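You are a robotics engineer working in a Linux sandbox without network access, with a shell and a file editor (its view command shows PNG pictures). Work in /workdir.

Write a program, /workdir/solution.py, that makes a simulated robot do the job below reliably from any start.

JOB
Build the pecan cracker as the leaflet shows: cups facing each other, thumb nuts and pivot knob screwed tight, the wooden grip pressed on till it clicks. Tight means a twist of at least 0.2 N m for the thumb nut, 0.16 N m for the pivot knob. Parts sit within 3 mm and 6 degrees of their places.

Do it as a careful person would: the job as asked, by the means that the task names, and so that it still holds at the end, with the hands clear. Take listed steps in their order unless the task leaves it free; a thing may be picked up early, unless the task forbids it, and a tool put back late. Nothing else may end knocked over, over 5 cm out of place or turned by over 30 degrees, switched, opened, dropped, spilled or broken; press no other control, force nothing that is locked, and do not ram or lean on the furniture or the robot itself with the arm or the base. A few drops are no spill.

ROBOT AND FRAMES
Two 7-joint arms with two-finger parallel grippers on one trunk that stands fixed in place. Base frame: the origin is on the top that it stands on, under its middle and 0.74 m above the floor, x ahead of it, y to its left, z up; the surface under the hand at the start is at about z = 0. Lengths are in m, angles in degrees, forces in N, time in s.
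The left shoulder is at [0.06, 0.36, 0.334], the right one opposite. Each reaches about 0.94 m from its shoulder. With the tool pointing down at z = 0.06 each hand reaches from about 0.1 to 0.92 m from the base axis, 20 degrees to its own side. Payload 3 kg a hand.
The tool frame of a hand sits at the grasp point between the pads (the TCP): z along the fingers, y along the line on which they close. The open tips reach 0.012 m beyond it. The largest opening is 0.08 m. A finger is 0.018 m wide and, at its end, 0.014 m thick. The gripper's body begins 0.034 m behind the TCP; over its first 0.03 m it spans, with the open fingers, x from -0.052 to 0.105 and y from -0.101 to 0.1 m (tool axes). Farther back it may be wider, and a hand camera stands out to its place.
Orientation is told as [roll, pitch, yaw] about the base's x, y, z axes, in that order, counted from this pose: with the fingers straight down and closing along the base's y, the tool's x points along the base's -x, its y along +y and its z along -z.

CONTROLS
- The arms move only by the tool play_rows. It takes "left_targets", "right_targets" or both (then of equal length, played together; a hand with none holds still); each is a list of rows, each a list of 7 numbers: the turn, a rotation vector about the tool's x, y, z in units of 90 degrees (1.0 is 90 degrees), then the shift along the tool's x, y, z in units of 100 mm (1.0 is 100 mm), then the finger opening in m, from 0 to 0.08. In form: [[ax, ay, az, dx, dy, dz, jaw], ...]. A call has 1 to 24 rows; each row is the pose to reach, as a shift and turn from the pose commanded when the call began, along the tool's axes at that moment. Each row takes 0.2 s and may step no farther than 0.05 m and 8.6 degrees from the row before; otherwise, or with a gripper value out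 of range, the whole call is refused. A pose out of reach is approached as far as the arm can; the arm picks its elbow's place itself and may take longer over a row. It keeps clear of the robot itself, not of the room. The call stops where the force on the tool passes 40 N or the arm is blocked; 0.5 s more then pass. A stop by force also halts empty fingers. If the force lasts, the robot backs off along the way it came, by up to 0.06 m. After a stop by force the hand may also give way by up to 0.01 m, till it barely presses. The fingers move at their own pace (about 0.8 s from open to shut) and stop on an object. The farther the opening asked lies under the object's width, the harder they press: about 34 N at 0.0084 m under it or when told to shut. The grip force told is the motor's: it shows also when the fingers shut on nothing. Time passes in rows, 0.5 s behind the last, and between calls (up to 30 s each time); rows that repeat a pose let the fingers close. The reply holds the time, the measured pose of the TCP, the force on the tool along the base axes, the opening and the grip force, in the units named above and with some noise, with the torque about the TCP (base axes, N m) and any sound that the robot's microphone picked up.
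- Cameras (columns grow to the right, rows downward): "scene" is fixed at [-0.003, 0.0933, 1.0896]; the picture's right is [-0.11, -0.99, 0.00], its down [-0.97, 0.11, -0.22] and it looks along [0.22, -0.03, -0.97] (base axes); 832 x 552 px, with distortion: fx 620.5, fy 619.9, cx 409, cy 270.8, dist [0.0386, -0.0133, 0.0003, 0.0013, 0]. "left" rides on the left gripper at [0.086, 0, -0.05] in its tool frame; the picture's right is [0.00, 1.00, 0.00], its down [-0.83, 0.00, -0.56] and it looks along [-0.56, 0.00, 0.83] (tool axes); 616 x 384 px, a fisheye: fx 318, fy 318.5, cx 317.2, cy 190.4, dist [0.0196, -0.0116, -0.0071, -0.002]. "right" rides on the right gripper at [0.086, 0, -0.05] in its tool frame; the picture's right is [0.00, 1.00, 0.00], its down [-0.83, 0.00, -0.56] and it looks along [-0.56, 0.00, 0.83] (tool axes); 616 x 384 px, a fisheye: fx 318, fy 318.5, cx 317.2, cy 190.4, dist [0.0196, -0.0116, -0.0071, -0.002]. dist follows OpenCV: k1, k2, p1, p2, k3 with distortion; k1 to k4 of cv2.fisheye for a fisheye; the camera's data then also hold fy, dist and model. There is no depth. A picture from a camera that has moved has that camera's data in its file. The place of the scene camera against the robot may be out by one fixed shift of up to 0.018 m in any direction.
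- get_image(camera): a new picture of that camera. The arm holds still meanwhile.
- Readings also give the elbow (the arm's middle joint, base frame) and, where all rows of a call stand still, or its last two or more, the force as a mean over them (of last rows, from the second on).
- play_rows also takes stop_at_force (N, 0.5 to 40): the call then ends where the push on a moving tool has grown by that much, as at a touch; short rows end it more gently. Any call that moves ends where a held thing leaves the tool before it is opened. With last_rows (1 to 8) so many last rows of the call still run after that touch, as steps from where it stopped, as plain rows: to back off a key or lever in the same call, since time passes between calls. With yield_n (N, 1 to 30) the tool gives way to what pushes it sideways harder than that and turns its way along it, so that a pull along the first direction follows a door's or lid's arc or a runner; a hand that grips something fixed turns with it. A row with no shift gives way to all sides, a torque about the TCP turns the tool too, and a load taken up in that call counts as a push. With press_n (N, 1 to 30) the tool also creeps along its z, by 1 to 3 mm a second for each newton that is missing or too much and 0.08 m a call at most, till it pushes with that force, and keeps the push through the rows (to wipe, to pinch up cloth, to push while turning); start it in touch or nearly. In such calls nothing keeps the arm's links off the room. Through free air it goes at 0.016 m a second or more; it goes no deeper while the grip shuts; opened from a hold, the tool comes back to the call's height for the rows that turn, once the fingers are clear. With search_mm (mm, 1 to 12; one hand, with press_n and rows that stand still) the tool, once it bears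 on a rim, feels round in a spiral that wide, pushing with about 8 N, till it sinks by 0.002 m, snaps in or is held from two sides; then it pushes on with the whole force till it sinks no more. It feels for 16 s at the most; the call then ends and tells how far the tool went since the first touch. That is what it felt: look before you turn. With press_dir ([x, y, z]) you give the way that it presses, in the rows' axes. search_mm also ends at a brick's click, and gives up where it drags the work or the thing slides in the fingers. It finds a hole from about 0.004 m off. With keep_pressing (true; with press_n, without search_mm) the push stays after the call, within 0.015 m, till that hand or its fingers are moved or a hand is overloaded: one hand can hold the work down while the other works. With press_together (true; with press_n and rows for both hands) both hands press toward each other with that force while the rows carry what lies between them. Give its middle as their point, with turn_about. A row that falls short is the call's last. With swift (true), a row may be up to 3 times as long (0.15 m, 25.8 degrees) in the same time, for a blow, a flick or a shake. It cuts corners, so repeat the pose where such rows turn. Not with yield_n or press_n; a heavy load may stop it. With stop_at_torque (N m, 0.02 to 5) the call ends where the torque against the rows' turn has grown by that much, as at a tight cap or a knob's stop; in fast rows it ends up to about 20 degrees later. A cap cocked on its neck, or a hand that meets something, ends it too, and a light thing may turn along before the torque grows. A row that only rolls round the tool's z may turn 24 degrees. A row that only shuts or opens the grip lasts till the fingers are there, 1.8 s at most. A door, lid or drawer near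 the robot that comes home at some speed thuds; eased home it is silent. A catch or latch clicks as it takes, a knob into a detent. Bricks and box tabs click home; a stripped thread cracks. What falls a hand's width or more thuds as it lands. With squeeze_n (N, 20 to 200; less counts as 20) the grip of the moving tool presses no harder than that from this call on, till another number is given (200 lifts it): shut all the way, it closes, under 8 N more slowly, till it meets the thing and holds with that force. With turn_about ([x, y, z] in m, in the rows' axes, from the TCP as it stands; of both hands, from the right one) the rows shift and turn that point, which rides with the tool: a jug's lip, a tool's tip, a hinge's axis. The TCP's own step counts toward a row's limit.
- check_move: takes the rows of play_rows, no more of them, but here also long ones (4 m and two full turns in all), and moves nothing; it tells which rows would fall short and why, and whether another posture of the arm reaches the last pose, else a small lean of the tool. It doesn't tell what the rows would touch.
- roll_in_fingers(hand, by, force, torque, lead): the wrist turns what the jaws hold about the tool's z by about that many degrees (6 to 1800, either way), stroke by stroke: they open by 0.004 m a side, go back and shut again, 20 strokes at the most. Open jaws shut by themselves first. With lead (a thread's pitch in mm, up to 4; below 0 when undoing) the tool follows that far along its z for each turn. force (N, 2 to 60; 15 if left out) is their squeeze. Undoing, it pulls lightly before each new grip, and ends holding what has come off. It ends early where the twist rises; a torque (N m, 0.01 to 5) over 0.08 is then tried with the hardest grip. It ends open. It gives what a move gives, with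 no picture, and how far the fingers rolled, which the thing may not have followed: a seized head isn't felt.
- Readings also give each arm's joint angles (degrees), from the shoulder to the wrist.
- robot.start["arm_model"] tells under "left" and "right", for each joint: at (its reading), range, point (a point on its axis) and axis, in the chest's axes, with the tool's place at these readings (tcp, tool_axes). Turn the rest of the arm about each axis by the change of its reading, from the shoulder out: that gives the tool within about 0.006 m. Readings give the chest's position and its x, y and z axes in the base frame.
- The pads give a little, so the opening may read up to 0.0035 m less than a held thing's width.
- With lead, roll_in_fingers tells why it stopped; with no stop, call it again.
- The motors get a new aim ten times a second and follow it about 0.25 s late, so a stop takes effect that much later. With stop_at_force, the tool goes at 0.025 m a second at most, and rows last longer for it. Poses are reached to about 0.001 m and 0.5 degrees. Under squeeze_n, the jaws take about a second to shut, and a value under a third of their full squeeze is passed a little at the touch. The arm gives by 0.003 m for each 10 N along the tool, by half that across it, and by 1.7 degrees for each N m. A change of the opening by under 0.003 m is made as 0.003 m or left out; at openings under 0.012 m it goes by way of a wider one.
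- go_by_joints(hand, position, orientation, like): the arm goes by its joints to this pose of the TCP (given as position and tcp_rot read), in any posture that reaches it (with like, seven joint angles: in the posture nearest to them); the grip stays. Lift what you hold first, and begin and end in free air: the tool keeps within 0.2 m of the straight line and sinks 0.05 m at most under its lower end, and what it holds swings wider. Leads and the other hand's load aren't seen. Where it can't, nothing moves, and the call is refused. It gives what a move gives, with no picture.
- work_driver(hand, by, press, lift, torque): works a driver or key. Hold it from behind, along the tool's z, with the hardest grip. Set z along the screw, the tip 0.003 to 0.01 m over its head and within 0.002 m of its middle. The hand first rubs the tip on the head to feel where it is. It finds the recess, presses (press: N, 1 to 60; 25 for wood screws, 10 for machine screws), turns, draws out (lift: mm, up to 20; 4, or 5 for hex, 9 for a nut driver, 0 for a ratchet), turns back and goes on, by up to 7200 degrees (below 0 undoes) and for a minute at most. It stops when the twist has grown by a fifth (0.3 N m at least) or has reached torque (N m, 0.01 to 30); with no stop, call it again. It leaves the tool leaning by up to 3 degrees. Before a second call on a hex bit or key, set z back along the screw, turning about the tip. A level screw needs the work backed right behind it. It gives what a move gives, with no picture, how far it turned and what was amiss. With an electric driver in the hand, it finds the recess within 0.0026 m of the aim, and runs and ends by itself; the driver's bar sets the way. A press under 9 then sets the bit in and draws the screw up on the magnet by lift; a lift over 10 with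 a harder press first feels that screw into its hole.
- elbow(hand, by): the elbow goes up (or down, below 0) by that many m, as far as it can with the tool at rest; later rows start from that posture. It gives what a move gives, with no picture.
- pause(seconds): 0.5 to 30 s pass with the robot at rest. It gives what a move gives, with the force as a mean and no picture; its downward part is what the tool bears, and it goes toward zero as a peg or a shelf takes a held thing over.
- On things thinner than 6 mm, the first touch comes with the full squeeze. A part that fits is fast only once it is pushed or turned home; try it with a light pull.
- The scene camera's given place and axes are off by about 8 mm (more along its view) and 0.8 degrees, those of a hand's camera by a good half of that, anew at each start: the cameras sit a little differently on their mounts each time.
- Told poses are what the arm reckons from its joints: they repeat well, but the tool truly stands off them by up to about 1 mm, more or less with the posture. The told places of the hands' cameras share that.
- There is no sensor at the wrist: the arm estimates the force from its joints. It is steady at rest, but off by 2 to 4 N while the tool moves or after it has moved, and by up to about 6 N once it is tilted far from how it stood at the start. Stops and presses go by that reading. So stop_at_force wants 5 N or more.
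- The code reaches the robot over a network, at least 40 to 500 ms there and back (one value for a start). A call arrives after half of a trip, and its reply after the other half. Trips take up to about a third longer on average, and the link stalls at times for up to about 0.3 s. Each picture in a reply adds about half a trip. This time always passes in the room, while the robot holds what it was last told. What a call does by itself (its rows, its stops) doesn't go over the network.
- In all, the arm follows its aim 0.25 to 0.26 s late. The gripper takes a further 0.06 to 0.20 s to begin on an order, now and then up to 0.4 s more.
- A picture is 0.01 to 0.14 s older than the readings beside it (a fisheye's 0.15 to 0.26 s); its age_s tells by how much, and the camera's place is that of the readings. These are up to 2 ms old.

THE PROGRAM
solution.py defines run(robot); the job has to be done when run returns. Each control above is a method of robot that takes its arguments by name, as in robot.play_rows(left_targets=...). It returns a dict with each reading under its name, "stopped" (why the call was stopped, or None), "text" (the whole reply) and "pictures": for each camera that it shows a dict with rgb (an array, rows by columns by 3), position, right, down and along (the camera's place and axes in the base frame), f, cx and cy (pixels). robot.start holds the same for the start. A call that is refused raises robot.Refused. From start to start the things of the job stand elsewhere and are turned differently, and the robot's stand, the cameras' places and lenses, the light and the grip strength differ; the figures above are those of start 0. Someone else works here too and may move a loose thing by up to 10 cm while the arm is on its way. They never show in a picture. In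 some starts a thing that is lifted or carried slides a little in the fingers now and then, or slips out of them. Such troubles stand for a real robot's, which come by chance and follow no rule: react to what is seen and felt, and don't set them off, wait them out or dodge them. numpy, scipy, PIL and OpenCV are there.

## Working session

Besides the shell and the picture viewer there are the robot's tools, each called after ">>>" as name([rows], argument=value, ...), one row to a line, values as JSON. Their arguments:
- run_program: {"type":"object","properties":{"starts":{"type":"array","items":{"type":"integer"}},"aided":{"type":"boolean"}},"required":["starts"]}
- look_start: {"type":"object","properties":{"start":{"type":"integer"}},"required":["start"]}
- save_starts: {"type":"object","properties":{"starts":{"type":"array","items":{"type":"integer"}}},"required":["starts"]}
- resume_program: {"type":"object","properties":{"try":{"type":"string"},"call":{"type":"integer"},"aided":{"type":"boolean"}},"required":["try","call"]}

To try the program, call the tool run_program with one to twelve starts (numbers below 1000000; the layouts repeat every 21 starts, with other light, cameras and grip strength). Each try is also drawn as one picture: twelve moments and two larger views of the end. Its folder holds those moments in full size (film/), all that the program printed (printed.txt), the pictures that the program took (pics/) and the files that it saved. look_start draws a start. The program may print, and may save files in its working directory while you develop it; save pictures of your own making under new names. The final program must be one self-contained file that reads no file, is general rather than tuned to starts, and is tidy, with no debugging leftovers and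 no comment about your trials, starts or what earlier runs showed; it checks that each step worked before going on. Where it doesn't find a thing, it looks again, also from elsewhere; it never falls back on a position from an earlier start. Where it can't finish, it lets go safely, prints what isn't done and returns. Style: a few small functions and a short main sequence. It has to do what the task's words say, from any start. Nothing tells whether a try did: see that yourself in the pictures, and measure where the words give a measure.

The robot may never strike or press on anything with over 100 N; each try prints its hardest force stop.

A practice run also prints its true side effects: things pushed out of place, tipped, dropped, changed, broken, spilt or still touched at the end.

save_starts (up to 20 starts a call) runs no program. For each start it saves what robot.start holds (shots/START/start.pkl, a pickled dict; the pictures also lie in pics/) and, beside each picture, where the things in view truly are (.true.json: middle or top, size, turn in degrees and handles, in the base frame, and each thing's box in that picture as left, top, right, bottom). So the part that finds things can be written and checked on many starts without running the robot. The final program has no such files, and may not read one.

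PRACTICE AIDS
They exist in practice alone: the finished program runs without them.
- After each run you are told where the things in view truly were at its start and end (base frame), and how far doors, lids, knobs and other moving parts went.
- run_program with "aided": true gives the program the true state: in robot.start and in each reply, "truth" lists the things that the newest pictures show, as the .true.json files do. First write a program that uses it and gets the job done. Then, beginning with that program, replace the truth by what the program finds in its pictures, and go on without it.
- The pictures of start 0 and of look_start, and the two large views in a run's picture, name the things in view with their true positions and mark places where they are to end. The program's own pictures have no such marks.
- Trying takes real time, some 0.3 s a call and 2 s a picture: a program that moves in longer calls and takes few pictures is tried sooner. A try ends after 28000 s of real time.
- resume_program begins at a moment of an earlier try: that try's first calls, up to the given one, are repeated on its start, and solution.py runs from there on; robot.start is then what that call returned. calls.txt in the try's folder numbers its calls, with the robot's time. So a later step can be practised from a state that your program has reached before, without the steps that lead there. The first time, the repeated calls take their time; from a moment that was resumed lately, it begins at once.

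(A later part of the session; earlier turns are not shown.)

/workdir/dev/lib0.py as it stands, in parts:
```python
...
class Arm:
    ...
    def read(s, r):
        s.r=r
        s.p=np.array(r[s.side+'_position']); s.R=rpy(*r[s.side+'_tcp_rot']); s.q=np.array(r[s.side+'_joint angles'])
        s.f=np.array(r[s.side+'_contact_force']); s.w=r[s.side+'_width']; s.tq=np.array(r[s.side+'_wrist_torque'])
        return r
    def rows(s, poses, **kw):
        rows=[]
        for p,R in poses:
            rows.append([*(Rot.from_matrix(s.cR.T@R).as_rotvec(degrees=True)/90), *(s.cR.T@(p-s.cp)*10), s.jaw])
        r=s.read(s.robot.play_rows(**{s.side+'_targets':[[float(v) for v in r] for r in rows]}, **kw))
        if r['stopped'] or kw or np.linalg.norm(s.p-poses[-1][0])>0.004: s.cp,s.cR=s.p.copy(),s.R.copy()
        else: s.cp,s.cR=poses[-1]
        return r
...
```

View /workdir/tmp/a.png

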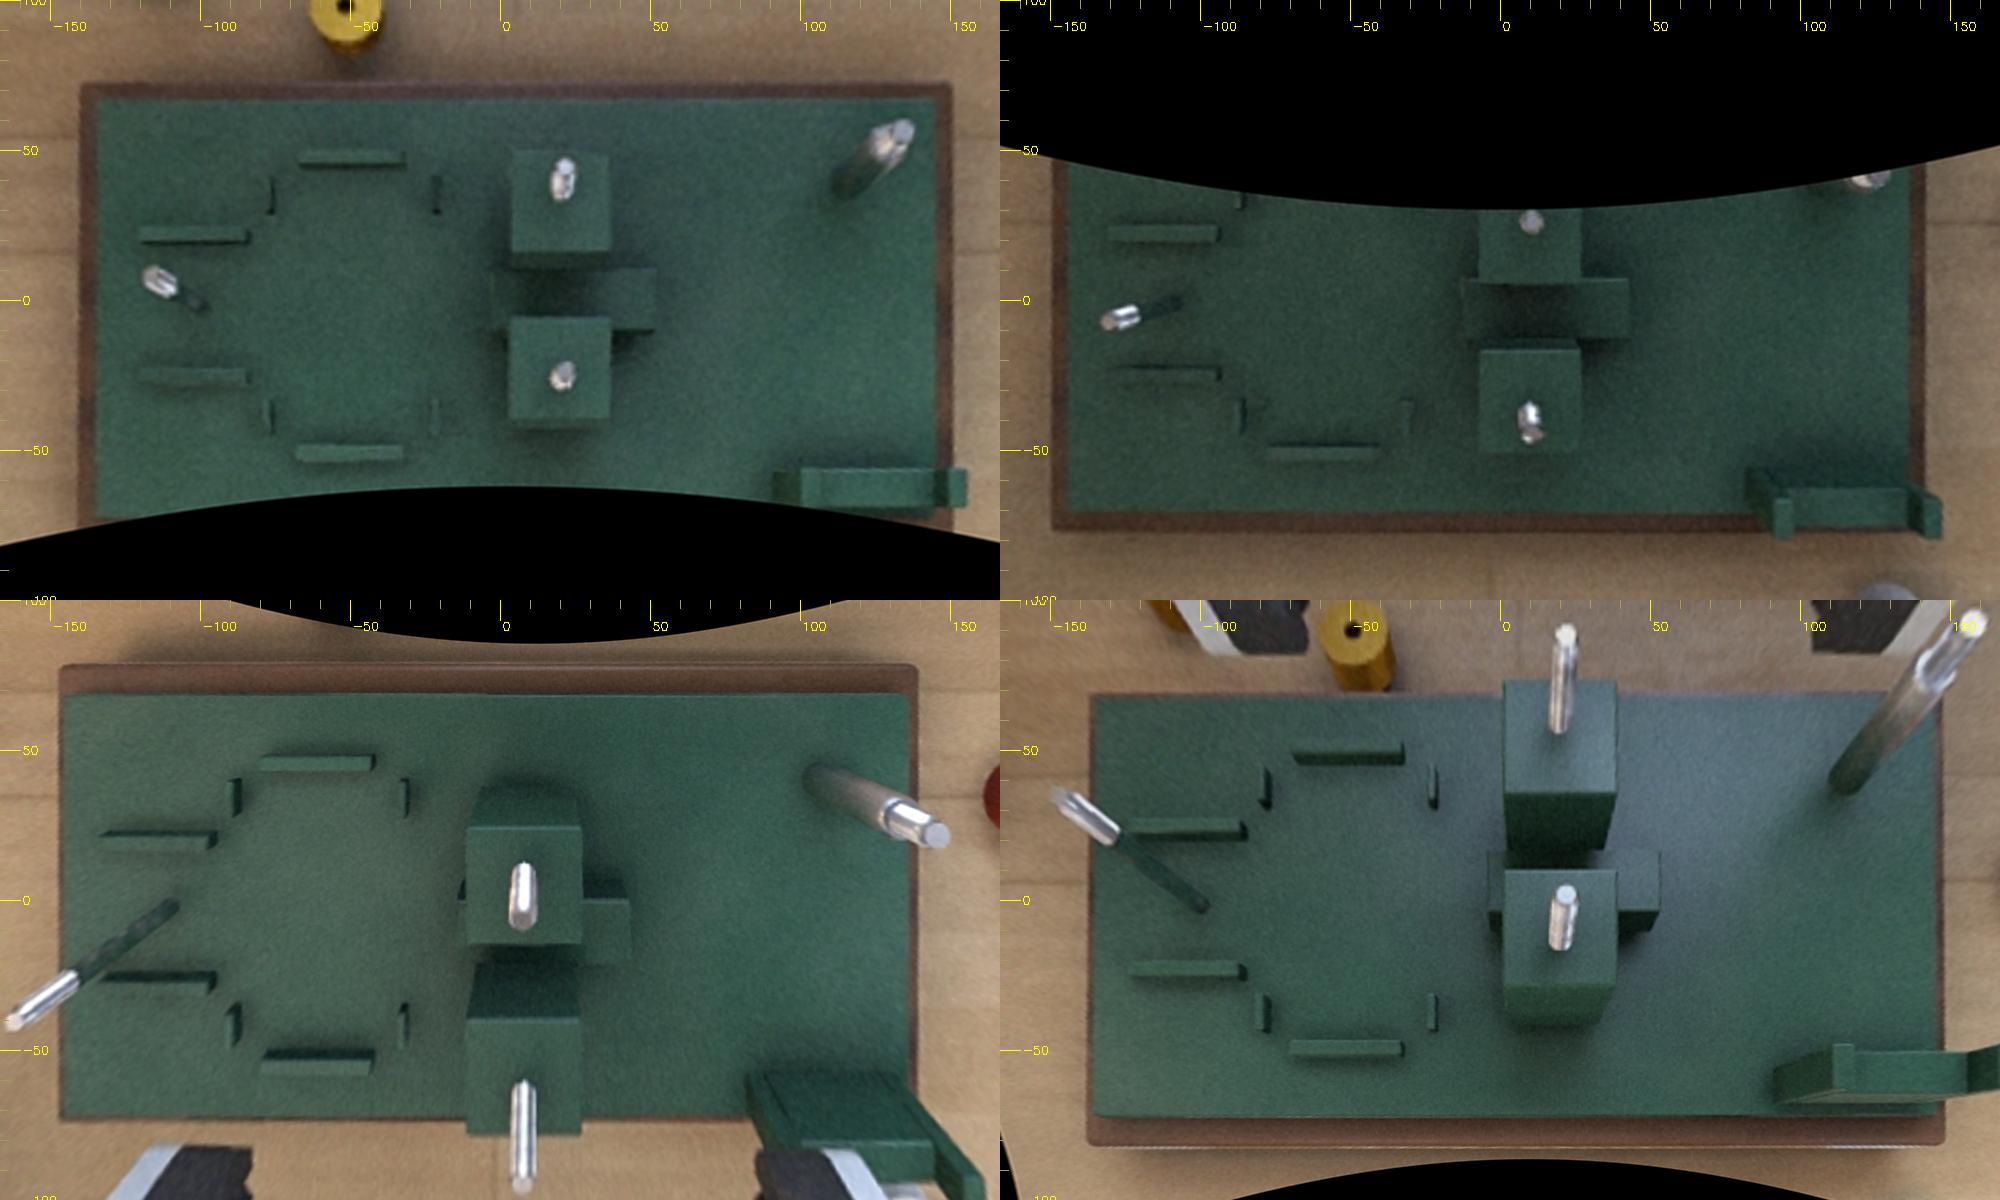

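```bash
cd /workdir; cat > dev/geo.py <<'EOF'
import numpy as np, cv2
from scipy.spatial.transform import Rotation as Rot
MM=1e-3
def pose(p=(0,0,0), R=np.eye(3)):
    T=np.eye(4); T[:3,:3]=R; T[:3,3]=p; return T
def turn(axis,deg): return pose(R=Rot.from_euler(axis,deg,degrees=True).as_matrix())
def nudge(v): return pose(v[:3],Rot.from_rotvec(v[3:6]).as_matrix())
def apply(T,P): return np.asarray(P)@T[:3,:3].T+T[:3,3]
inv=np.linalg.inv
def unit(v): return v/(np.linalg.norm(v,axis=-1,keepdims=True)+1e-12)
def circle(x,y,d,n=24):
    a=np.arange(n)*2*np.pi/n
    return np.c_[x+d/2*np.cos(a),y+d/2*np.sin(a)]
def rectangle(x,y,w,h,r=0):
    s=np.array([(1,1),(-1,1),(-1,-1),(1,-1)])
    if not r: return s*(w/2,h/2)+(x,y)
    a=np.radians(np.arange(4)[:,None]*90+np.linspace(0,90,5))
    return (s[:,None]*(w/2-r,h/2-r)+r*np.stack([np.cos(a),np.sin(a)],-1)).reshape(-1,2)+(x,y)
def level(outline,z): return np.c_[outline,np.full(len(outline),z)]*MM
def prism(outline,z0,z1,top=None): return np.stack([level(outline,z0),level(outline if top is None else top,z1)])
def box(x,y,w,h,z0,z1,r=0): return prism(rectangle(x,y,w,h,r),z0,z1)
def rod(x,y,d,z0,z1,d1=None): return prism(circle(x,y,d),z0,z1,circle(x,y,d1 or d))
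def faces(s):
    lo,hi=s; c=s.mean((0,1)); up=unit(hi.mean(0)-lo.mean(0))
    cap=unit(np.cross(lo[len(lo)//3]-lo[0],lo[2*len(lo)//3]-lo[0])); cap=cap*np.sign(cap@up)
    n=unit(np.cross(np.roll(lo,-1,0)-lo,hi-lo)); n*=np.sign(((lo-c)*n).sum(1))[:,None]
    N=np.vstack([n,-cap,cap]); return N,(N*np.vstack([lo,lo[0],hi[0]])).sum(1)
def blocked(P,eye,planes):
    out=np.zeros(len(P),bool)
    for N,d in planes:
        a=P@N.T-d; b=eye@N.T-d
        with np.errstate(divide='ignore',invalid='ignore'): t=a/(a-b)
        enter=np.where(a>0,np.where(b<0,t,2),0).max(1); leave=np.where((a<=0)&(b>0),t,1).min(1)
        out|=enter<leave
    return out
class Model:
    def __init__(s,solids,marks=(),spacing=0.002,counts=None):
        s.solids=solids; s.planes=[faces(x) for x in solids]; rows=[]; s.counts=[]; s.owner=[]
        def add(a,b,n1,n2,off,own):
            k=counts[len(s.counts)] if counts else max(1,round(np.linalg.norm(b-a)/spacing)); s.counts.append(k)
            for t in (np.arange(k)+.5)/k: rows.append((a+(b-a)*t,unit(b-a),n1,n2,off)); s.owner.append(own)
        for j,(x,(N,_)) in enumerate(zip(solids,s.planes)):
            n=x.shape[1]
            for i in range(n):
                for k in (0,1): add(x[k,i],x[k,(i+1)%n],N[i],N[n+k],N[i]-N[n+k],j)
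                add(x[0,i],x[1,i],N[i-1 if i else n-1],N[i],N[i-1 if i else n-1]+N[i],j)
        for j,m in enumerate(marks):
            up=np.array([0,0,1.])
            for a,b in zip(m,np.roll(m,-1,0)): add(a,b,up,-up,up,len(solids)+j)
        s.p,s.t,s.n1,s.n2,off=np.array(rows).transpose(1,0,2); s.probe=s.p+unit(off)*4e-4
        s.crease=(s.n1*s.n2).sum(1)<0.6; s.owner=np.array(s.owner)
    def visible(s,eye):
        d=eye-s.p; f1=(d*s.n1).sum(1)>0; f2=(d*s.n2).sum(1)>0
        i=np.flatnonzero((f1!=f2)|(f1&s.crease))
        return i[~blocked(s.probe[i],eye,s.planes)]
class View:
    def __init__(s,pic,fix=np.eye(4)):
        s.pic=pic; s.told=pose(pic['position'],Rot.from_matrix(np.c_[pic['right'],pic['down'],pic['along']]).as_matrix())
        s.T=s.told@fix; s.im=cv2.GaussianBlur(pic['rgb'].astype(np.float32),(0,0),0.6); s.h,s.w=s.im.shape[:2]
    def pixels(s,Q):
        pic=s.pic; x,y,z=Q[...,0],Q[...,1],Q[...,2]; k=pic['dist']
        if pic['model']=='fisheye':
            r=np.hypot(x,y)+1e-12; t=np.minimum(np.arctan2(r,z),1.3); t2=t*t
            g=t*(1+t2*(k[0]+t2*(k[1]+t2*(k[2]+t2*k[3]))))/r; u,v=x*g,y*g
        else:
            a,b=x/z,y/z; r2=a*a+b*b; g=1+r2*(k[0]+r2*(k[1]+r2*k[4]))
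            u=a*g+2*k[2]*a*b+k[3]*(r2+2*a*a); v=b*g+k[2]*(r2+2*b*b)+2*k[3]*a*b
        return np.stack([pic['cx']+pic['f']*u,pic['cy']+pic['fy']*v],-1)
    def sample(s,uv):
        uv=uv.astype(np.float32); sh=uv.shape[:-1]; uv=uv.reshape(sh[0],-1,2)
        return cv2.remap(s.im,uv[...,0],uv[...,1],cv2.INTER_CUBIC,borderMode=cv2.BORDER_REPLICATE).reshape(*sh,3)
    def inside(s,uv,m=3): return (uv[...,0]>m)&(uv[...,0]<s.w-m)&(uv[...,1]>m)&(uv[...,1]<s.h-m)
def match(view,model,C,reach,mask=None):
    i=model.visible(inv(C)[:3,3]); uv=view.pixels(apply(C,model.p[i]))
    ok=view.inside(uv)
    if mask is not None: ok&=mask(uv)
    i,uv=i[ok],uv[ok]
    if not len(i): return i,uv,uv,np.zeros(0)
    t=unit(view.pixels(apply(C,model.p[i]+model.t[i]*1e-4))-uv); n=t[:,::-1]*(1,-1)
    o=np.arange(-reach-1,reach+1.1,0.5)
    prof=sum(view.sample(uv[:,None]+n[:,None]*o[:,None]+t[:,None]*k) for k in (-1,0,1))/3
    g=np.linalg.norm(prof[:,2:]-prof[:,:-2],axis=-1); o=o[1:-1]
    peak=(g[:,1:-1]>=g[:,:-2])&(g[:,1:-1]>g[:,2:])
    sc=peak*np.minimum(g[:,1:-1],25)*np.exp(-0.5*(o[1:-1]/(0.7*reach))**2)
    j=sc.argmax(1)+1; r=np.arange(len(i)); a,b,c=g[r,j-1],g[r,j],g[r,j+1]
    d=o[j]+0.25*np.clip((a-c)/(a-2*b+c-1e-9),-1,1)
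    w=np.clip((b-2.5)/8,0,1)*peak[r,j-1]
    return i,uv+n*d[:,None],n,w
def draw(view,model,C,s=2,crop=None,m=None):
    im=cv2.resize(view.pic['rgb'][:,:,::-1],None,fx=s,fy=s,interpolation=cv2.INTER_CUBIC)
    i=model.visible(inv(C)[:3,3]); uv=view.pixels(apply(C,model.p[i]))
    for u in (uv+.5)*s-.5: cv2.circle(im,(int(u[0]*16),int(u[1]*16)),12,(255,0,255),-1,cv2.LINE_AA,4)
    if crop:
        c=((uv.max(0)+uv.min(0))/2*s).astype(int); im=cv2.getRectSubPix(im,crop,(float(c[0]),float(c[1])))
    return im[::-1,::-1]
def measure(views,build,D,free,T0,fix,fitfix,reaches,posefree=(0,1,5),per_view=0,verbose=True):
    """offline: dims + pose + hand-eye"""
    D=dict(D); names=list(free)
    x=np.r_[np.zeros(6),fix,[D[n]*MM for n in names],np.zeros(3*len(views))]
    sig=np.r_[[0.02 if k in posefree else 1e-7 for k in range(3)],[0.2 if k in posefree else 1e-7 for k in range(3,6)],[0.01 if fitfix else 1e-7]*3,[0.02 if fitfix else 1e-7]*3,[0.004]*len(names),[per_view or 1e-7]*(3*len(views))]
    x0=x.copy(); nd=12+len(names)
    def dims(x): return {**D,**{n:v/MM for n,v in zip(names,x[12:nd])}}
    def Cs(x): return [inv(pose(x[nd+3*k:nd+3*k+3])@v.told@nudge(x[6:12]))@T0@nudge(x[:6]) for k,v in enumerate(views)]
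    for reach in reaches:
        M=Model(*build(dims(x)))
        ms=[match(v,M,C,reach,mask=lambda uv:~((uv[:,1]>268)&(abs(uv[:,0]-317)>95))) for v,C in zip(views,Cs(x))]
        def res(x,P): return np.concatenate([((v.pixels(apply(C,P[i]))-uv)*n).sum(1) for v,C,(i,uv,n,w) in zip(views,Cs(x),ms)])
        w0=np.concatenate([m[3] for m in ms]); xs=x.copy(); dP=[]
        for k in range(12,nd):
            y=x.copy(); y[k]+=1e-5; dP.append((Model(*build(dims(y)),counts=M.counts).p-M.p)/1e-5)
        dP=np.array(dP).reshape(len(names),*M.p.shape)
        f=lambda y:res(y,M.p+np.tensordot(y[12:nd]-xs[12:nd],dP,1))
        r0=f(x); J=np.array([(f(x+np.eye(len(x))[k]*1e-6)-r0)/1e-6 if sig[k]>1e-6 else r0*0 for k in range(len(x))]).T
        for it in range(6):
            r=r0+J@(x-xs); w=w0/(1+(r/(0.25*reach))**2)**2*0.3
            H=J.T@(J*w[:,None])+np.diag(sig**-2.); x=x-np.linalg.solve(H,J.T@(w*r)+(x-x0)/sig**2)
    r=r0+J@(x-xs); sd=np.sqrt(np.diag(inv(H)))
    if verbose:
        print('rms',np.sqrt((w*r*r).sum()/w.sum()).round(3),'inl',((abs(r)<1)&(w0>0)).mean().round(2),'pose',(x[:3]*1e3).round(2),np.degrees(x[3:6]).round(2),'fix',(x[6:9]*1e3).round(2),np.degrees(x[9:12]).round(3))
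        print(' '.join(f'{n}={v*1e3:.2f}({s*1e3:.2f})' for n,v,s in zip(names,x[12:],sd[12:])))
        if per_view: print((x[nd:].reshape(-1,3)*1e3).round(2).T)
    return dims(x),T0@nudge(x[:6]),x[6:12],Cs(x)
EOF
cat > dev/mb.py <<'EOF'
import sys;sys.path.insert(0,'dev')
from geo import *
import pickle
np.set_printoptions(linewidth=200,suppress=True)
P=pickle.load(open('runs/007_start0/views.pkl','rb'))
V=[View(p) for p in P[:16]]
def outline(D): return [box(0,0,D['bw'],D['bh'],0,D['bz']),box(0,0,D['pw'],D['ph'],D['bz'],D['pz'])],[]
D=dict(bw=300,bh=160,bz=12,pw=288,ph=144,pz=16)
T=pose((.355,.05,0))@turn('z',-90); fix=np.array([-0.005,0,0,0,0,0])
D,T,fix,Cs=measure(V,outline,D,['bz','pw','ph','pz'],T,fix,True,[12,12,8,8,5,5,3,3,2,2])
M=Model(*outline(D))
ims=[draw(V[i],M,Cs[i],1.6) for i in (0,5,6,8,10,13)]
cv2.imwrite('tmp/a.png',np.vstack([np.hstack(ims[i:i+2]) for i in (0,2,4)]))
pickle.dump((D,T,fix),open('tmp/b0.pkl','wb'))
EOF
time python3 dev/mb.py
```

```text
rms 0.322 inl 0.67 pose [-0.15 -1.97  0.  ] [0.   0.   0.22] fix [-6.41 -2.83  0.43] [-0.733  1.797  0.628]
bz=10.92(0.56) pw=290.89(0.18) ph=140.60(0.11) pz=21.12(0.56)
real	0m2.423s
user	0m3.449s
sys	0m0.177s
```

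View /workdir/tmp/a.png

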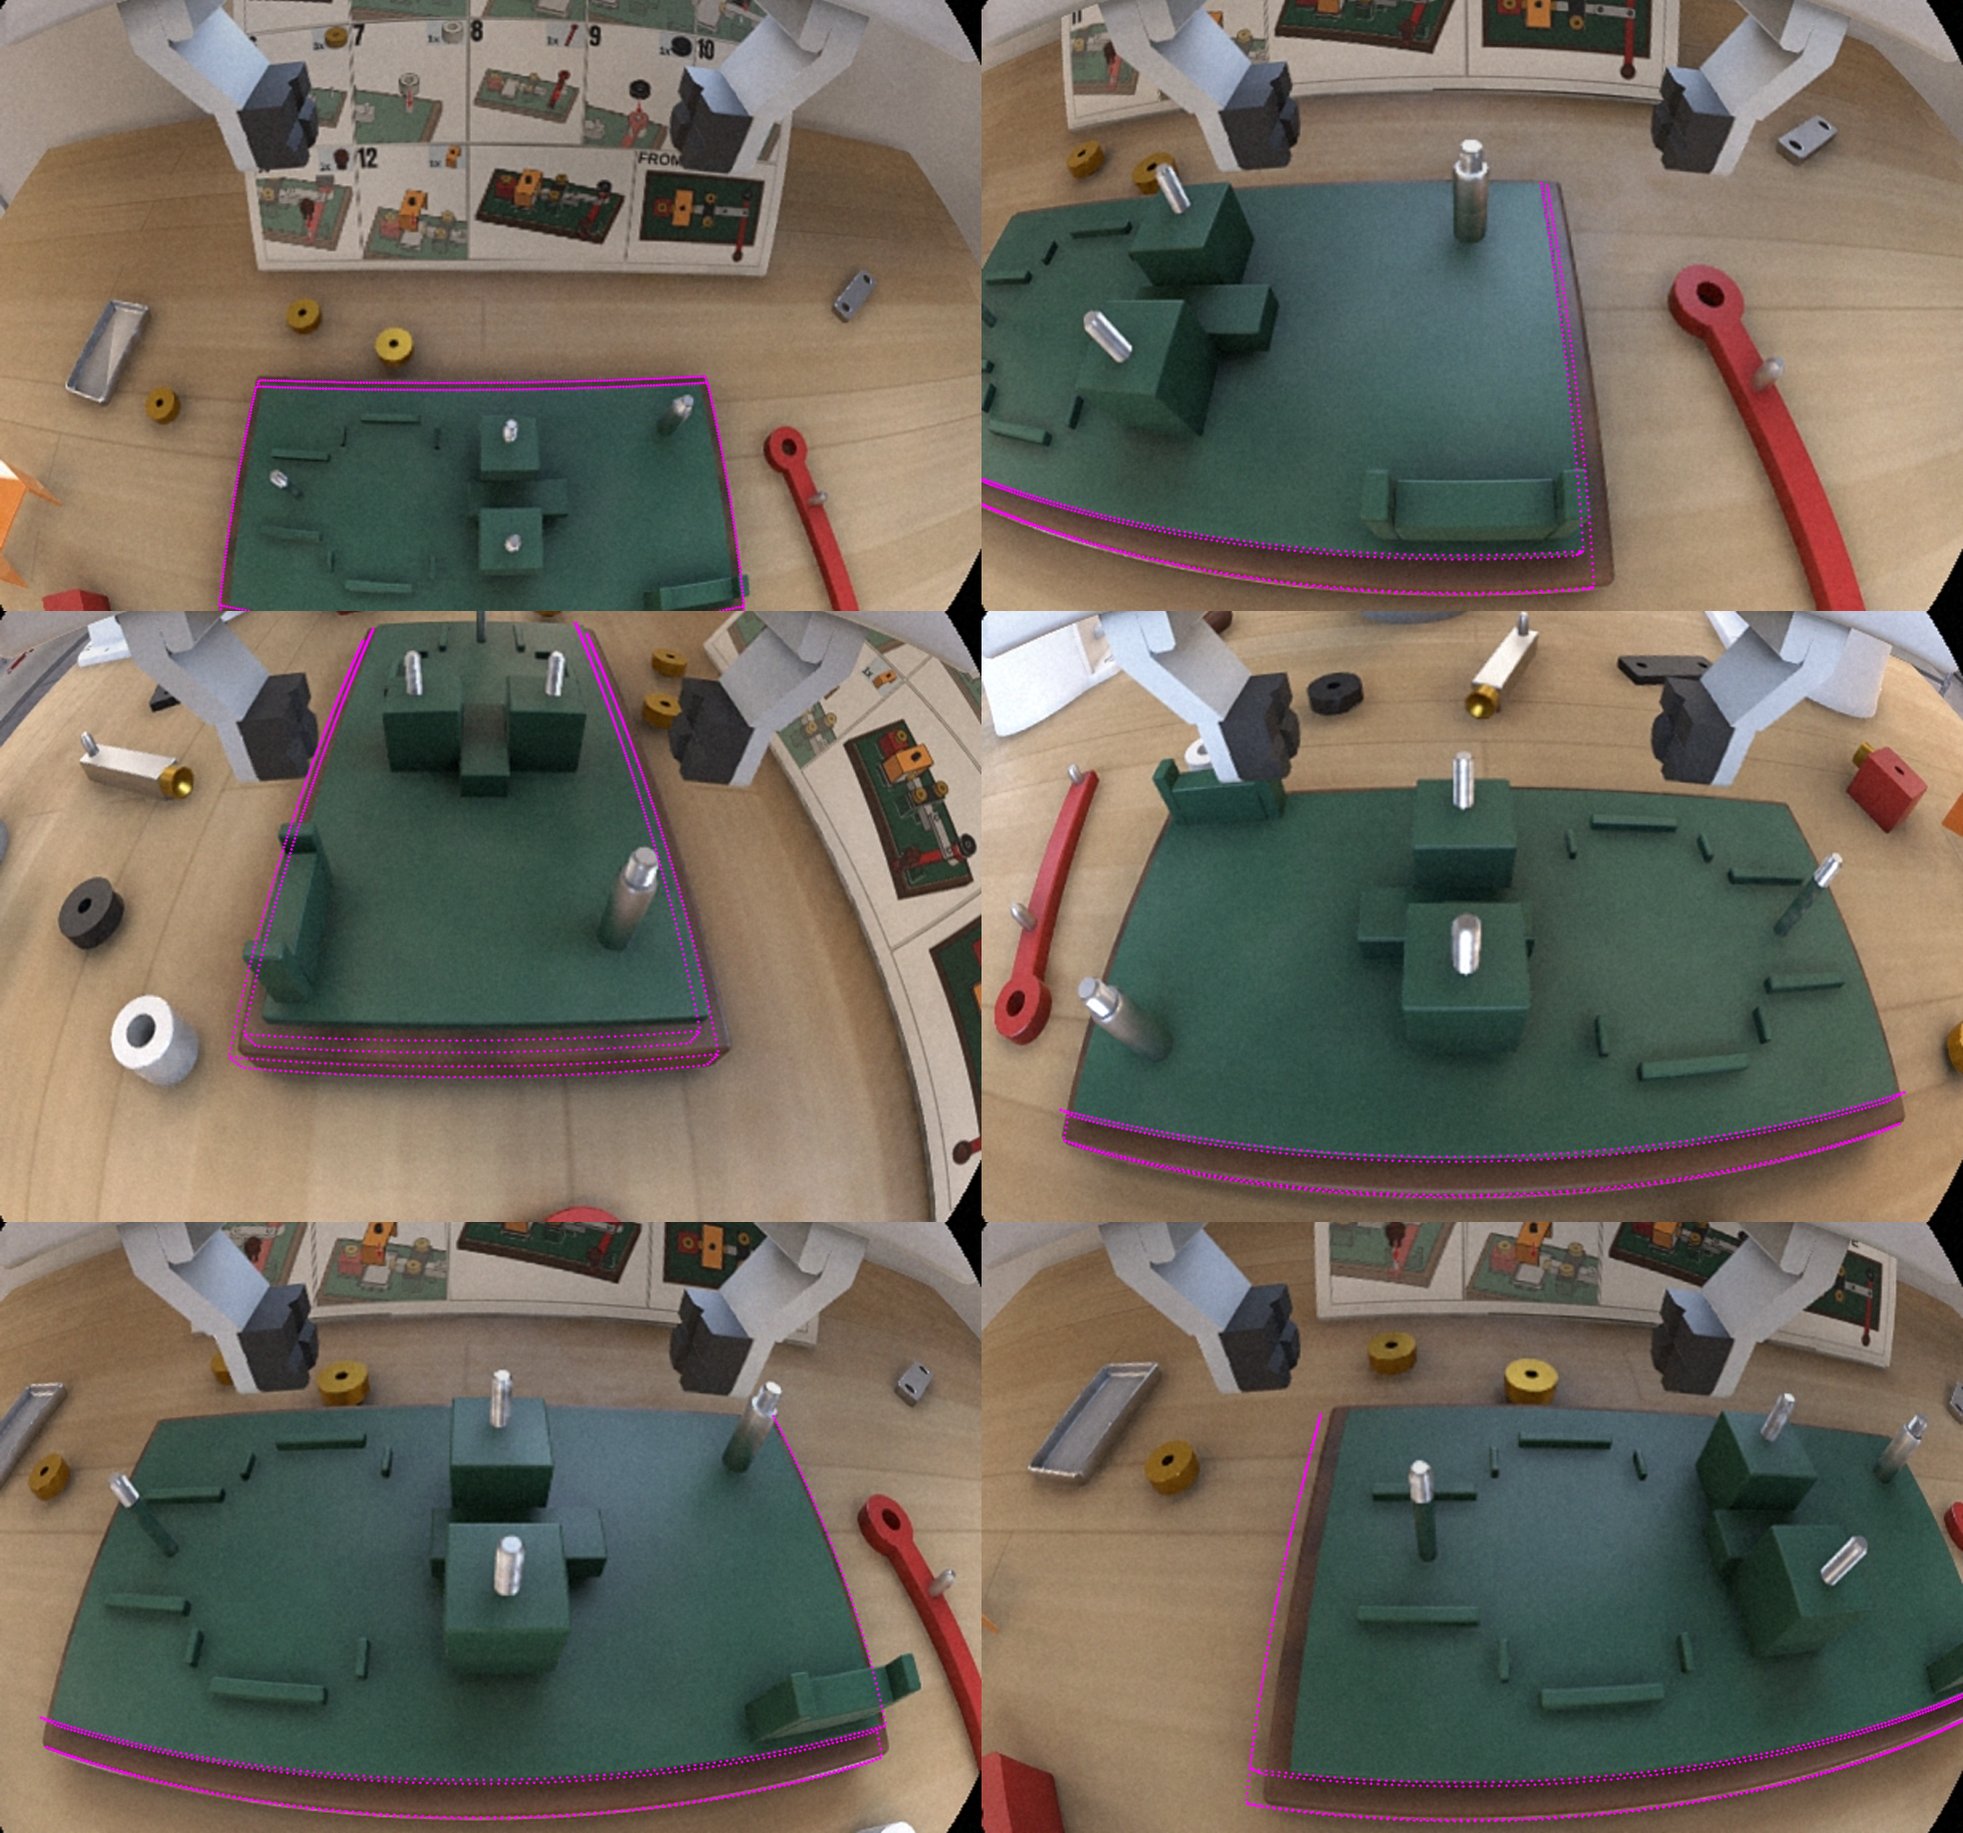

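```bash
cd /workdir; python3 - <<'EOF'
s=open('dev/geo.py').read()
s=s.replace("""def blocked(P,eye,planes):
    out=np.zeros(len(P),bool)
    for N,d in planes:""","""def blocked(P,eye,planes,owner=-1):
    out=np.zeros(len(P),bool)
    for k,(N,d) in enumerate(planes):""").replace("out|=enter<leave","out|=(enter<leave)&(owner!=k)").replace("blocked(s.probe[i],eye,s.planes)","blocked(s.probe[i],eye,s.planes,s.owner[i])")
open('dev/geo.py','w').write(s)
EOF
cat > dev/mb.py <<'EOF'
import sys;sys.path.insert(0,'dev')
from geo import *
import pickle
np.set_printoptions(linewidth=200,suppress=True)
P=pickle.load(open('runs/007_start0/views.pkl','rb'))
V=[View(p) for p in P[:16]]
G=[View(p) for p in P[:16]]
for g in G:
    m=cv2.GaussianBlur(((g.im[...,1]-g.im[...,0])>5).astype(np.float32),(0,0),1)*100; g.im=np.dstack([m]*3)
def top(D): return [box(0,0,D['pw'],D['ph'],D['pz']-3,D['pz'])],[]
D=dict(bw=300,bh=160,bz=12,pw=288,ph=144,pz=16)
T=pose((.355,.05,0))@turn('z',-90); fix=np.array([-0.005,0,0,0,0,0])
D,T,fix,Cs=measure(G,top,D,['pw','ph','pz'],T,fix,True,[20,20,12,12,8,8,5,5,3,3,2,2])
def outline(D): return [box(0,0,D['bw'],D['bh'],0,D['bz']),box(0,0,D['pw'],D['ph'],D['bz'],D['pz'])],[]
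D['bz']=D['pz']-4
D,T,fix,Cs=measure(V,outline,D,['bz','pw','ph','pz'],T,fix,True,[3,3,2,2])
M=Model(*outline(D))
ims=[draw(V[i],M,Cs[i],1.6) for i in (0,5,6,8,10,13)]
cv2.imwrite('tmp/a.png',np.vstack([np.hstack(ims[i:i+2]) for i in (0,2,4)]))
pickle.dump((D,T,fix),open('tmp/b0.pkl','wb'))
EOF
time python3 dev/mb.py
```

```text
rms 0.268 inl 0.84 pose [ 0.65 -1.6   0.  ] [0.  0.  0.1] fix [ 4.31 -3.51  4.66] [-0.315  0.062 -0.009]
pw=279.86(0.17) ph=139.65(0.15) pz=16.83(3.64)
rms 0.276 inl 0.76 pose [-0.31 -0.15  0.  ] [ 0.    0.   -0.06] fix [ 4.75 -2.97  4.22] [-0.242 -0.009 -0.043]
bz=9.98(0.47) pw=278.47(0.13) ph=138.95(0.09) pz=18.53(0.45)
real	0m2.640s
user	0m4.000s
sys	0m0.239s
```

```bash
cd /workdir; cat > dev/tri.py <<'EOF'
import sys;sys.path.insert(0,'dev')
from geo import *
import pickle
from scipy.optimize import least_squares
np.set_printoptions(linewidth=200,suppress=True,precision=1)
P=pickle.load(open('runs/007_start0/views.pkl','rb'))
D,T,fix=pickle.load(open('tmp/b0.pkl','rb'))
V={i:View(P[i],nudge(fix)) for i in (0,5,6,8,10,13)}
off={0:(0,0),5:(986,0),6:(0,614),8:(986,614),10:(0,1228),13:(986,1228)}
def tri(name,**o):
    obs=[(V[int(k[1:])],np.array([(985.5-(x-off[int(k[1:])][0]))/1.6-.5,(613.5-(y-off[int(k[1:])][1]))/1.6-.5])) for k,(x,y) in o.items()]
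    r=least_squares(lambda p:np.concatenate([v.pixels(apply(inv(v.T)@T,p))-uv for v,uv in obs]),[0,0,.03])
    print(name,r.x*1e3,abs(r.fun).max().round(1))
tri('post',v5=(1478,147),v6=(646,859),v8=(1097,989),v10=(776,1396),v13=(1928,1427))
tri('post shoulder',v5=(1477,168),v6=(643,885),v8=(1112,1008),v10=(767,1417))
tri('stud',v5=(1170,171),v6=(560,659),v8=(1473,928),v10=(504,1381),v13=(1797,1405))
tri('anvil',v8=(1843,862),v10=(118,1487),v13=(1426,1474))
tri('block',v10=(453,1474),v8=(1529,908),v5=(1137,231))
tri('block2',v10=(553,1474),v8=(1412,908),v5=(1213,232))
tri('bed',v10=(606,1517),v5=(1275,287),v8=(1365,945),v6=(510,780))
tri('resttop',v5=(1381,485),v10=(804,1688),v6=(300,833))
tri('resttop2',v5=(1585,485),v10=(910,1671),v6=(265,956),v8=(1168,768))
tri('restbed',v5=(1407,483),v10=(820,1697))
tri('rib',v13=(1485,1620),v10=(188,1609),v8=(1739,878))
tri('ribp',v13=(1669,1697),v10=(328,1700),v8=(1600,823))
EOF
python3 dev/tri.py
```

```text
post [108.9  41.2  57.5] 2.4
post shoulder [109.8  42.1  48.1] 1.5
stud [12.9 28.2 66.2] 1.7
anvil [-103.7   -0.1   59.1] 1.5
block [-1.4 11.9 50.4] 7.7
block2 [27.8 11.6 49.9] 5.6
bed [44.6  9.  29.7] 2.0
resttop [ 87.4 -57.   46.8] 3.2
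resttop2 [131.5 -58.   47.1] 3.9
restbed [ 92.9 -57.   45.1] 3.5
rib [-88.  -22.3  22.7] 1.1
ribp [-36.4 -47.7  22.4] 1.7
```

```bash
cd /workdir; cat > dev/mp.py <<'EOF'
import sys;sys.path.insert(0,'dev')
from geo import *
import pickle
np.set_printoptions(linewidth=200,suppress=True)
P=pickle.load(open('runs/007_start0/views.pkl','rb'))
D,T,fix=pickle.load(open('tmp/b0.pkl','rb'))
ims=[]
def go(idx,b,D,free,T,pf=(0,1,2)):
    V=[View(P[i]) for i in idx]
    D,T,_,Cs=measure(V,b,D,[],T,fix,False,[16,16,10,10,6,4],posefree=pf,verbose=False)
    D,T,_,Cs=measure(V,b,D,free,T,fix,False,[4,3,2,2],posefree=pf)
    print(T[:3,3]*1e3)
    M=Model(*b(D)); ims.append(np.hstack([draw(V[i],M,Cs[i],3,(480,360)) for i in range(4)]))
ring=lambda D:([rod(0,0,D['d'],0,D['h'])],[level(circle(0,0,D['hole']),D['h'])])
go((32,33,34,35),ring,dict(d=34,h=15,hole=8),['d','h','hole'],pose((.174,-.038,0)))
link=lambda D:([box(0,0,D['l'],D['w'],0,D['h'],D['r'])],[level(circle(s*D['s']/2,0,D['hole']),D['h']) for s in(-1,1)])
go((28,29,30,31),link,dict(l=75,w=20,h=8,r=5,s=55,hole=9),'l w h r s hole'.split(),pose((.514,-.288,0))@turn('z',125),(0,1,2,5))
cv2.imwrite('tmp/a.png',np.vstack(ims))
EOF
python3 dev/mp.py
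```

```text
rms 0.289 inl 0.82 pose [ 0.02 -0.17 -2.11] [0. 0. 0.] fix [ 4.75 -2.97  4.22] [-0.242 -0.009 -0.043]
d=33.10(0.15) h=17.49(0.70) hole=8.51(0.23)
[172.51026561 -38.28886348 -10.45250384]
rms 0.259 inl 0.6 pose [ 0.18 -0.09  2.31] [ 0.    0.   -0.26] fix [ 4.75 -2.97  4.22] [-0.242 -0.009 -0.043]
l=74.93(0.48) w=21.90(0.23) h=5.21(0.44) r=6.83(0.81) s=54.66(0.57) hole=9.83(0.37)
[ 513.18989803 -287.38454338    2.39323675]
```

View /workdir/tmp/a.png

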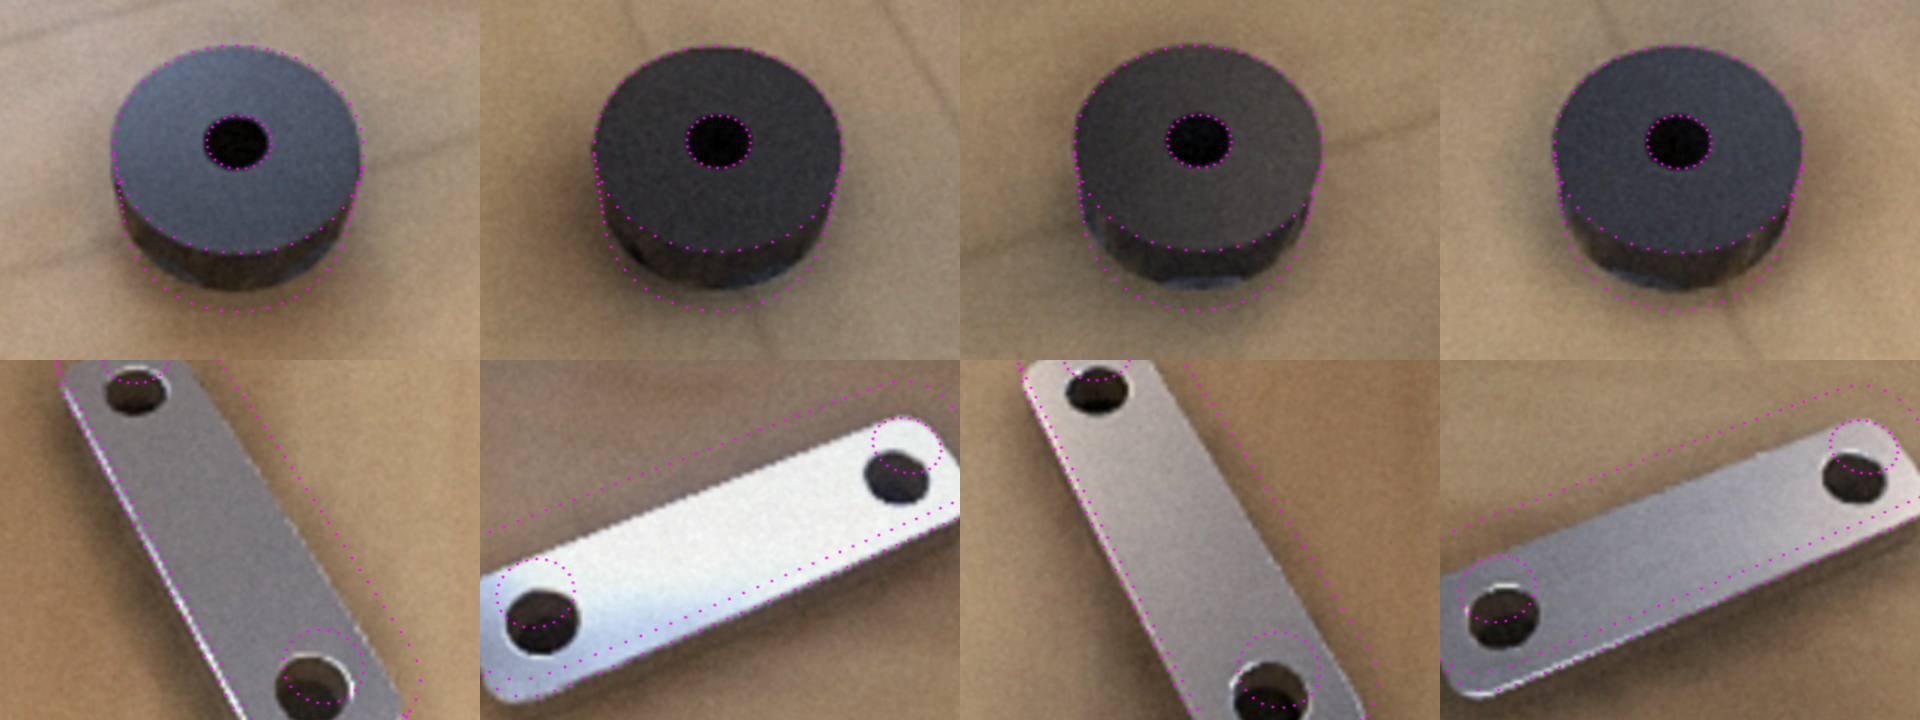

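```bash
cd /workdir; cat > dev/mb2.py <<'EOF'
import sys;sys.path.insert(0,'dev')
from geo import *
import pickle
np.set_printoptions(linewidth=200,suppress=True)
P=pickle.load(open('runs/007_start0/views.pkl','rb'))
V=[View(p) for p in P[:16]]
_,T,fix=pickle.load(open('tmp/b0.pkl','rb'))
fix[:3]-=0.008*np.array([0,-0.56,0.83])
def base(D):
    d=type('D',(),D); pz=d.pz
    S=[box(0,0,d.bw,d.bh,d.b0,d.bz),box(0,0,d.pw,d.ph,d.bz,pz),box(d.bedx,0,d.bedl,d.bedw,pz,d.bedz)]
    for s in (-1,1):
        S+=[box(d.blx,s*d.bly,d.blw,d.blh,pz,d.blz),rod(d.sx,s*d.sy,d.sd,d.blz,d.sz-d.ch),rod(d.sx,s*d.sy,d.sd,d.sz-d.ch,d.sz,d.st)]
        S+=[box(d.arx,s*d.ary,d.arl,d.arw,pz,d.rz),box(d.prx,s*d.pry,d.prl,d.prw,pz,d.rz2)]
        S+=[box(d.prx+k*d.qx,s*d.qy,d.qw,d.ql,pz,d.rz3) for k in (-1,1)]
        S+=[box(d.rx+s*d.ex,d.ry,d.ew,d.rw,pz,d.ez)]
    S+=[box(d.rx,d.ry,2*d.ex-d.ew,d.rw,pz,d.restz)]
    S+=[rod(d.ax,0,d.ad,pz,d.az-d.ch),rod(d.ax,0,d.ad,d.az-d.ch,d.az,d.st)]
    S+=[rod(d.px,d.py,d.pd,pz,d.psz),rod(d.px,d.py,d.pd2,d.psz,d.ptz-d.ch),rod(d.px,d.py,d.pd2,d.ptz-d.ch,d.ptz,d.pt)]
    return S,[]
D=dict(bw=300,bh=160,b0=0,bz=20,pw=280,ph=140,pz=26,bedx=20,bedl=50,bedw=18,bedz=38,blx=13,bly=26,blw=30,blh=30,blz=57,sx=13,sy=28,sd=8,sz=75,ch=1.5,st=6,
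 arx=-105,ary=23,arl=34,arw=4,rz=30,prx=-54,pry=48,prl=34,prw=4,rz2=30,qx=27,qy=36,qw=2,ql=12,rz3=30,rx=110,ex=22,ry=-62,ew=6,rw=12,ez=55,restz=46,ax=-104,ad=8,az=67,px=109,py=41,pd=12,psz=56,pd2=8,ptz=66,pt=6)
if __name__=='__main__':
    free=[k for k in D if k not in('b0','bw','bh')]
    D,T,fix,Cs=measure(V,base,D,free,T,fix,True,[6,6,5,4,4,3,3,2,2],per_view=0.0003)
    M=Model(*base(D))
    ims=[draw(V[i],M,Cs[i],1.6) for i in (9,5,6,8,10,13)]
    cv2.imwrite('tmp/a.png',np.vstack([np.hstack(ims[i:i+2]) for i in (0,2,4)]))
    pickle.dump((D,T,fix),open('tmp/b1.pkl','wb'))
EOF
export OPENBLAS_NUM_THREADS=1; time python3 dev/mb2.py
```

```text
rms 0.268 inl 0.84 pose [-0.13  0.18  0.  ] [0. 0. 0.] fix [ 4.36  1.33 -2.99] [-0.275  0.086 -0.02 ]
bz=18.30(0.65) pw=279.38(0.14) ph=139.62(0.08) pz=26.27(0.63) bedx=18.30(0.10) bedl=52.52(0.18) bedw=19.01(0.18) bedz=37.83(0.65) blx=12.86(0.07) bly=24.75(0.05) blw=29.54(0.10) blh=30.13(0.10) blz=56.60(0.64) sx=12.90(0.07) sy=28.05(0.05) sd=5.94(0.08) sz=75.08(0.65) ch=1.91(0.13) st=4.09(0.11) arx=-106.16(0.16) ary=23.24(0.05) arl=35.17(0.31) arw=4.52(0.10) rz=30.83(0.65) prx=-54.11(0.07) pry=48.61(0.05) prl=35.43(0.26) prw=4.58(0.09) rz2=30.83(0.64) qx=27.46(0.06) qy=37.04(0.11) qw=2.27(0.12) ql=11.44(0.21) rz3=30.83(0.65) rx=109.96(0.09) ex=22.09(0.08) ry=-60.02(0.06) ew=5.37(0.14) rw=11.70(0.10) ez=54.03(0.65) restz=46.13(0.67) ax=-104.23(0.09) ad=5.80(0.11) az=67.76(0.65) px=110.11(0.09) py=42.02(0.08) pd=11.96(0.14) psz=56.30(0.66) pd2=7.42(0.18) ptz=65.99(0.65) pt=5.99(0.21)
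[[ 0.08  0.11 -0.1  -0.02 -0.19  0.07  0.05  0.03 -0.02  0.19  0.15 -0.13 -0.13 -0.09 -0.11  0.1 ]
 [ 0.21  0.35  0.31 -0.02 -0.09 -0.19 -0.32 -0.47 -0.09 -0.11 -0.05  0.08 -0.02  0.42  0.05 -0.04]
 [ 0.4   0.19  0.03  0.1   0.01  0.08 -0.29 -0.43 -0.59 -0.22 -0.07  0.29  0.24  0.42  0.22 -0.38]]
real	0m29.063s
user	0m28.472s
sys	0m0.232s
```

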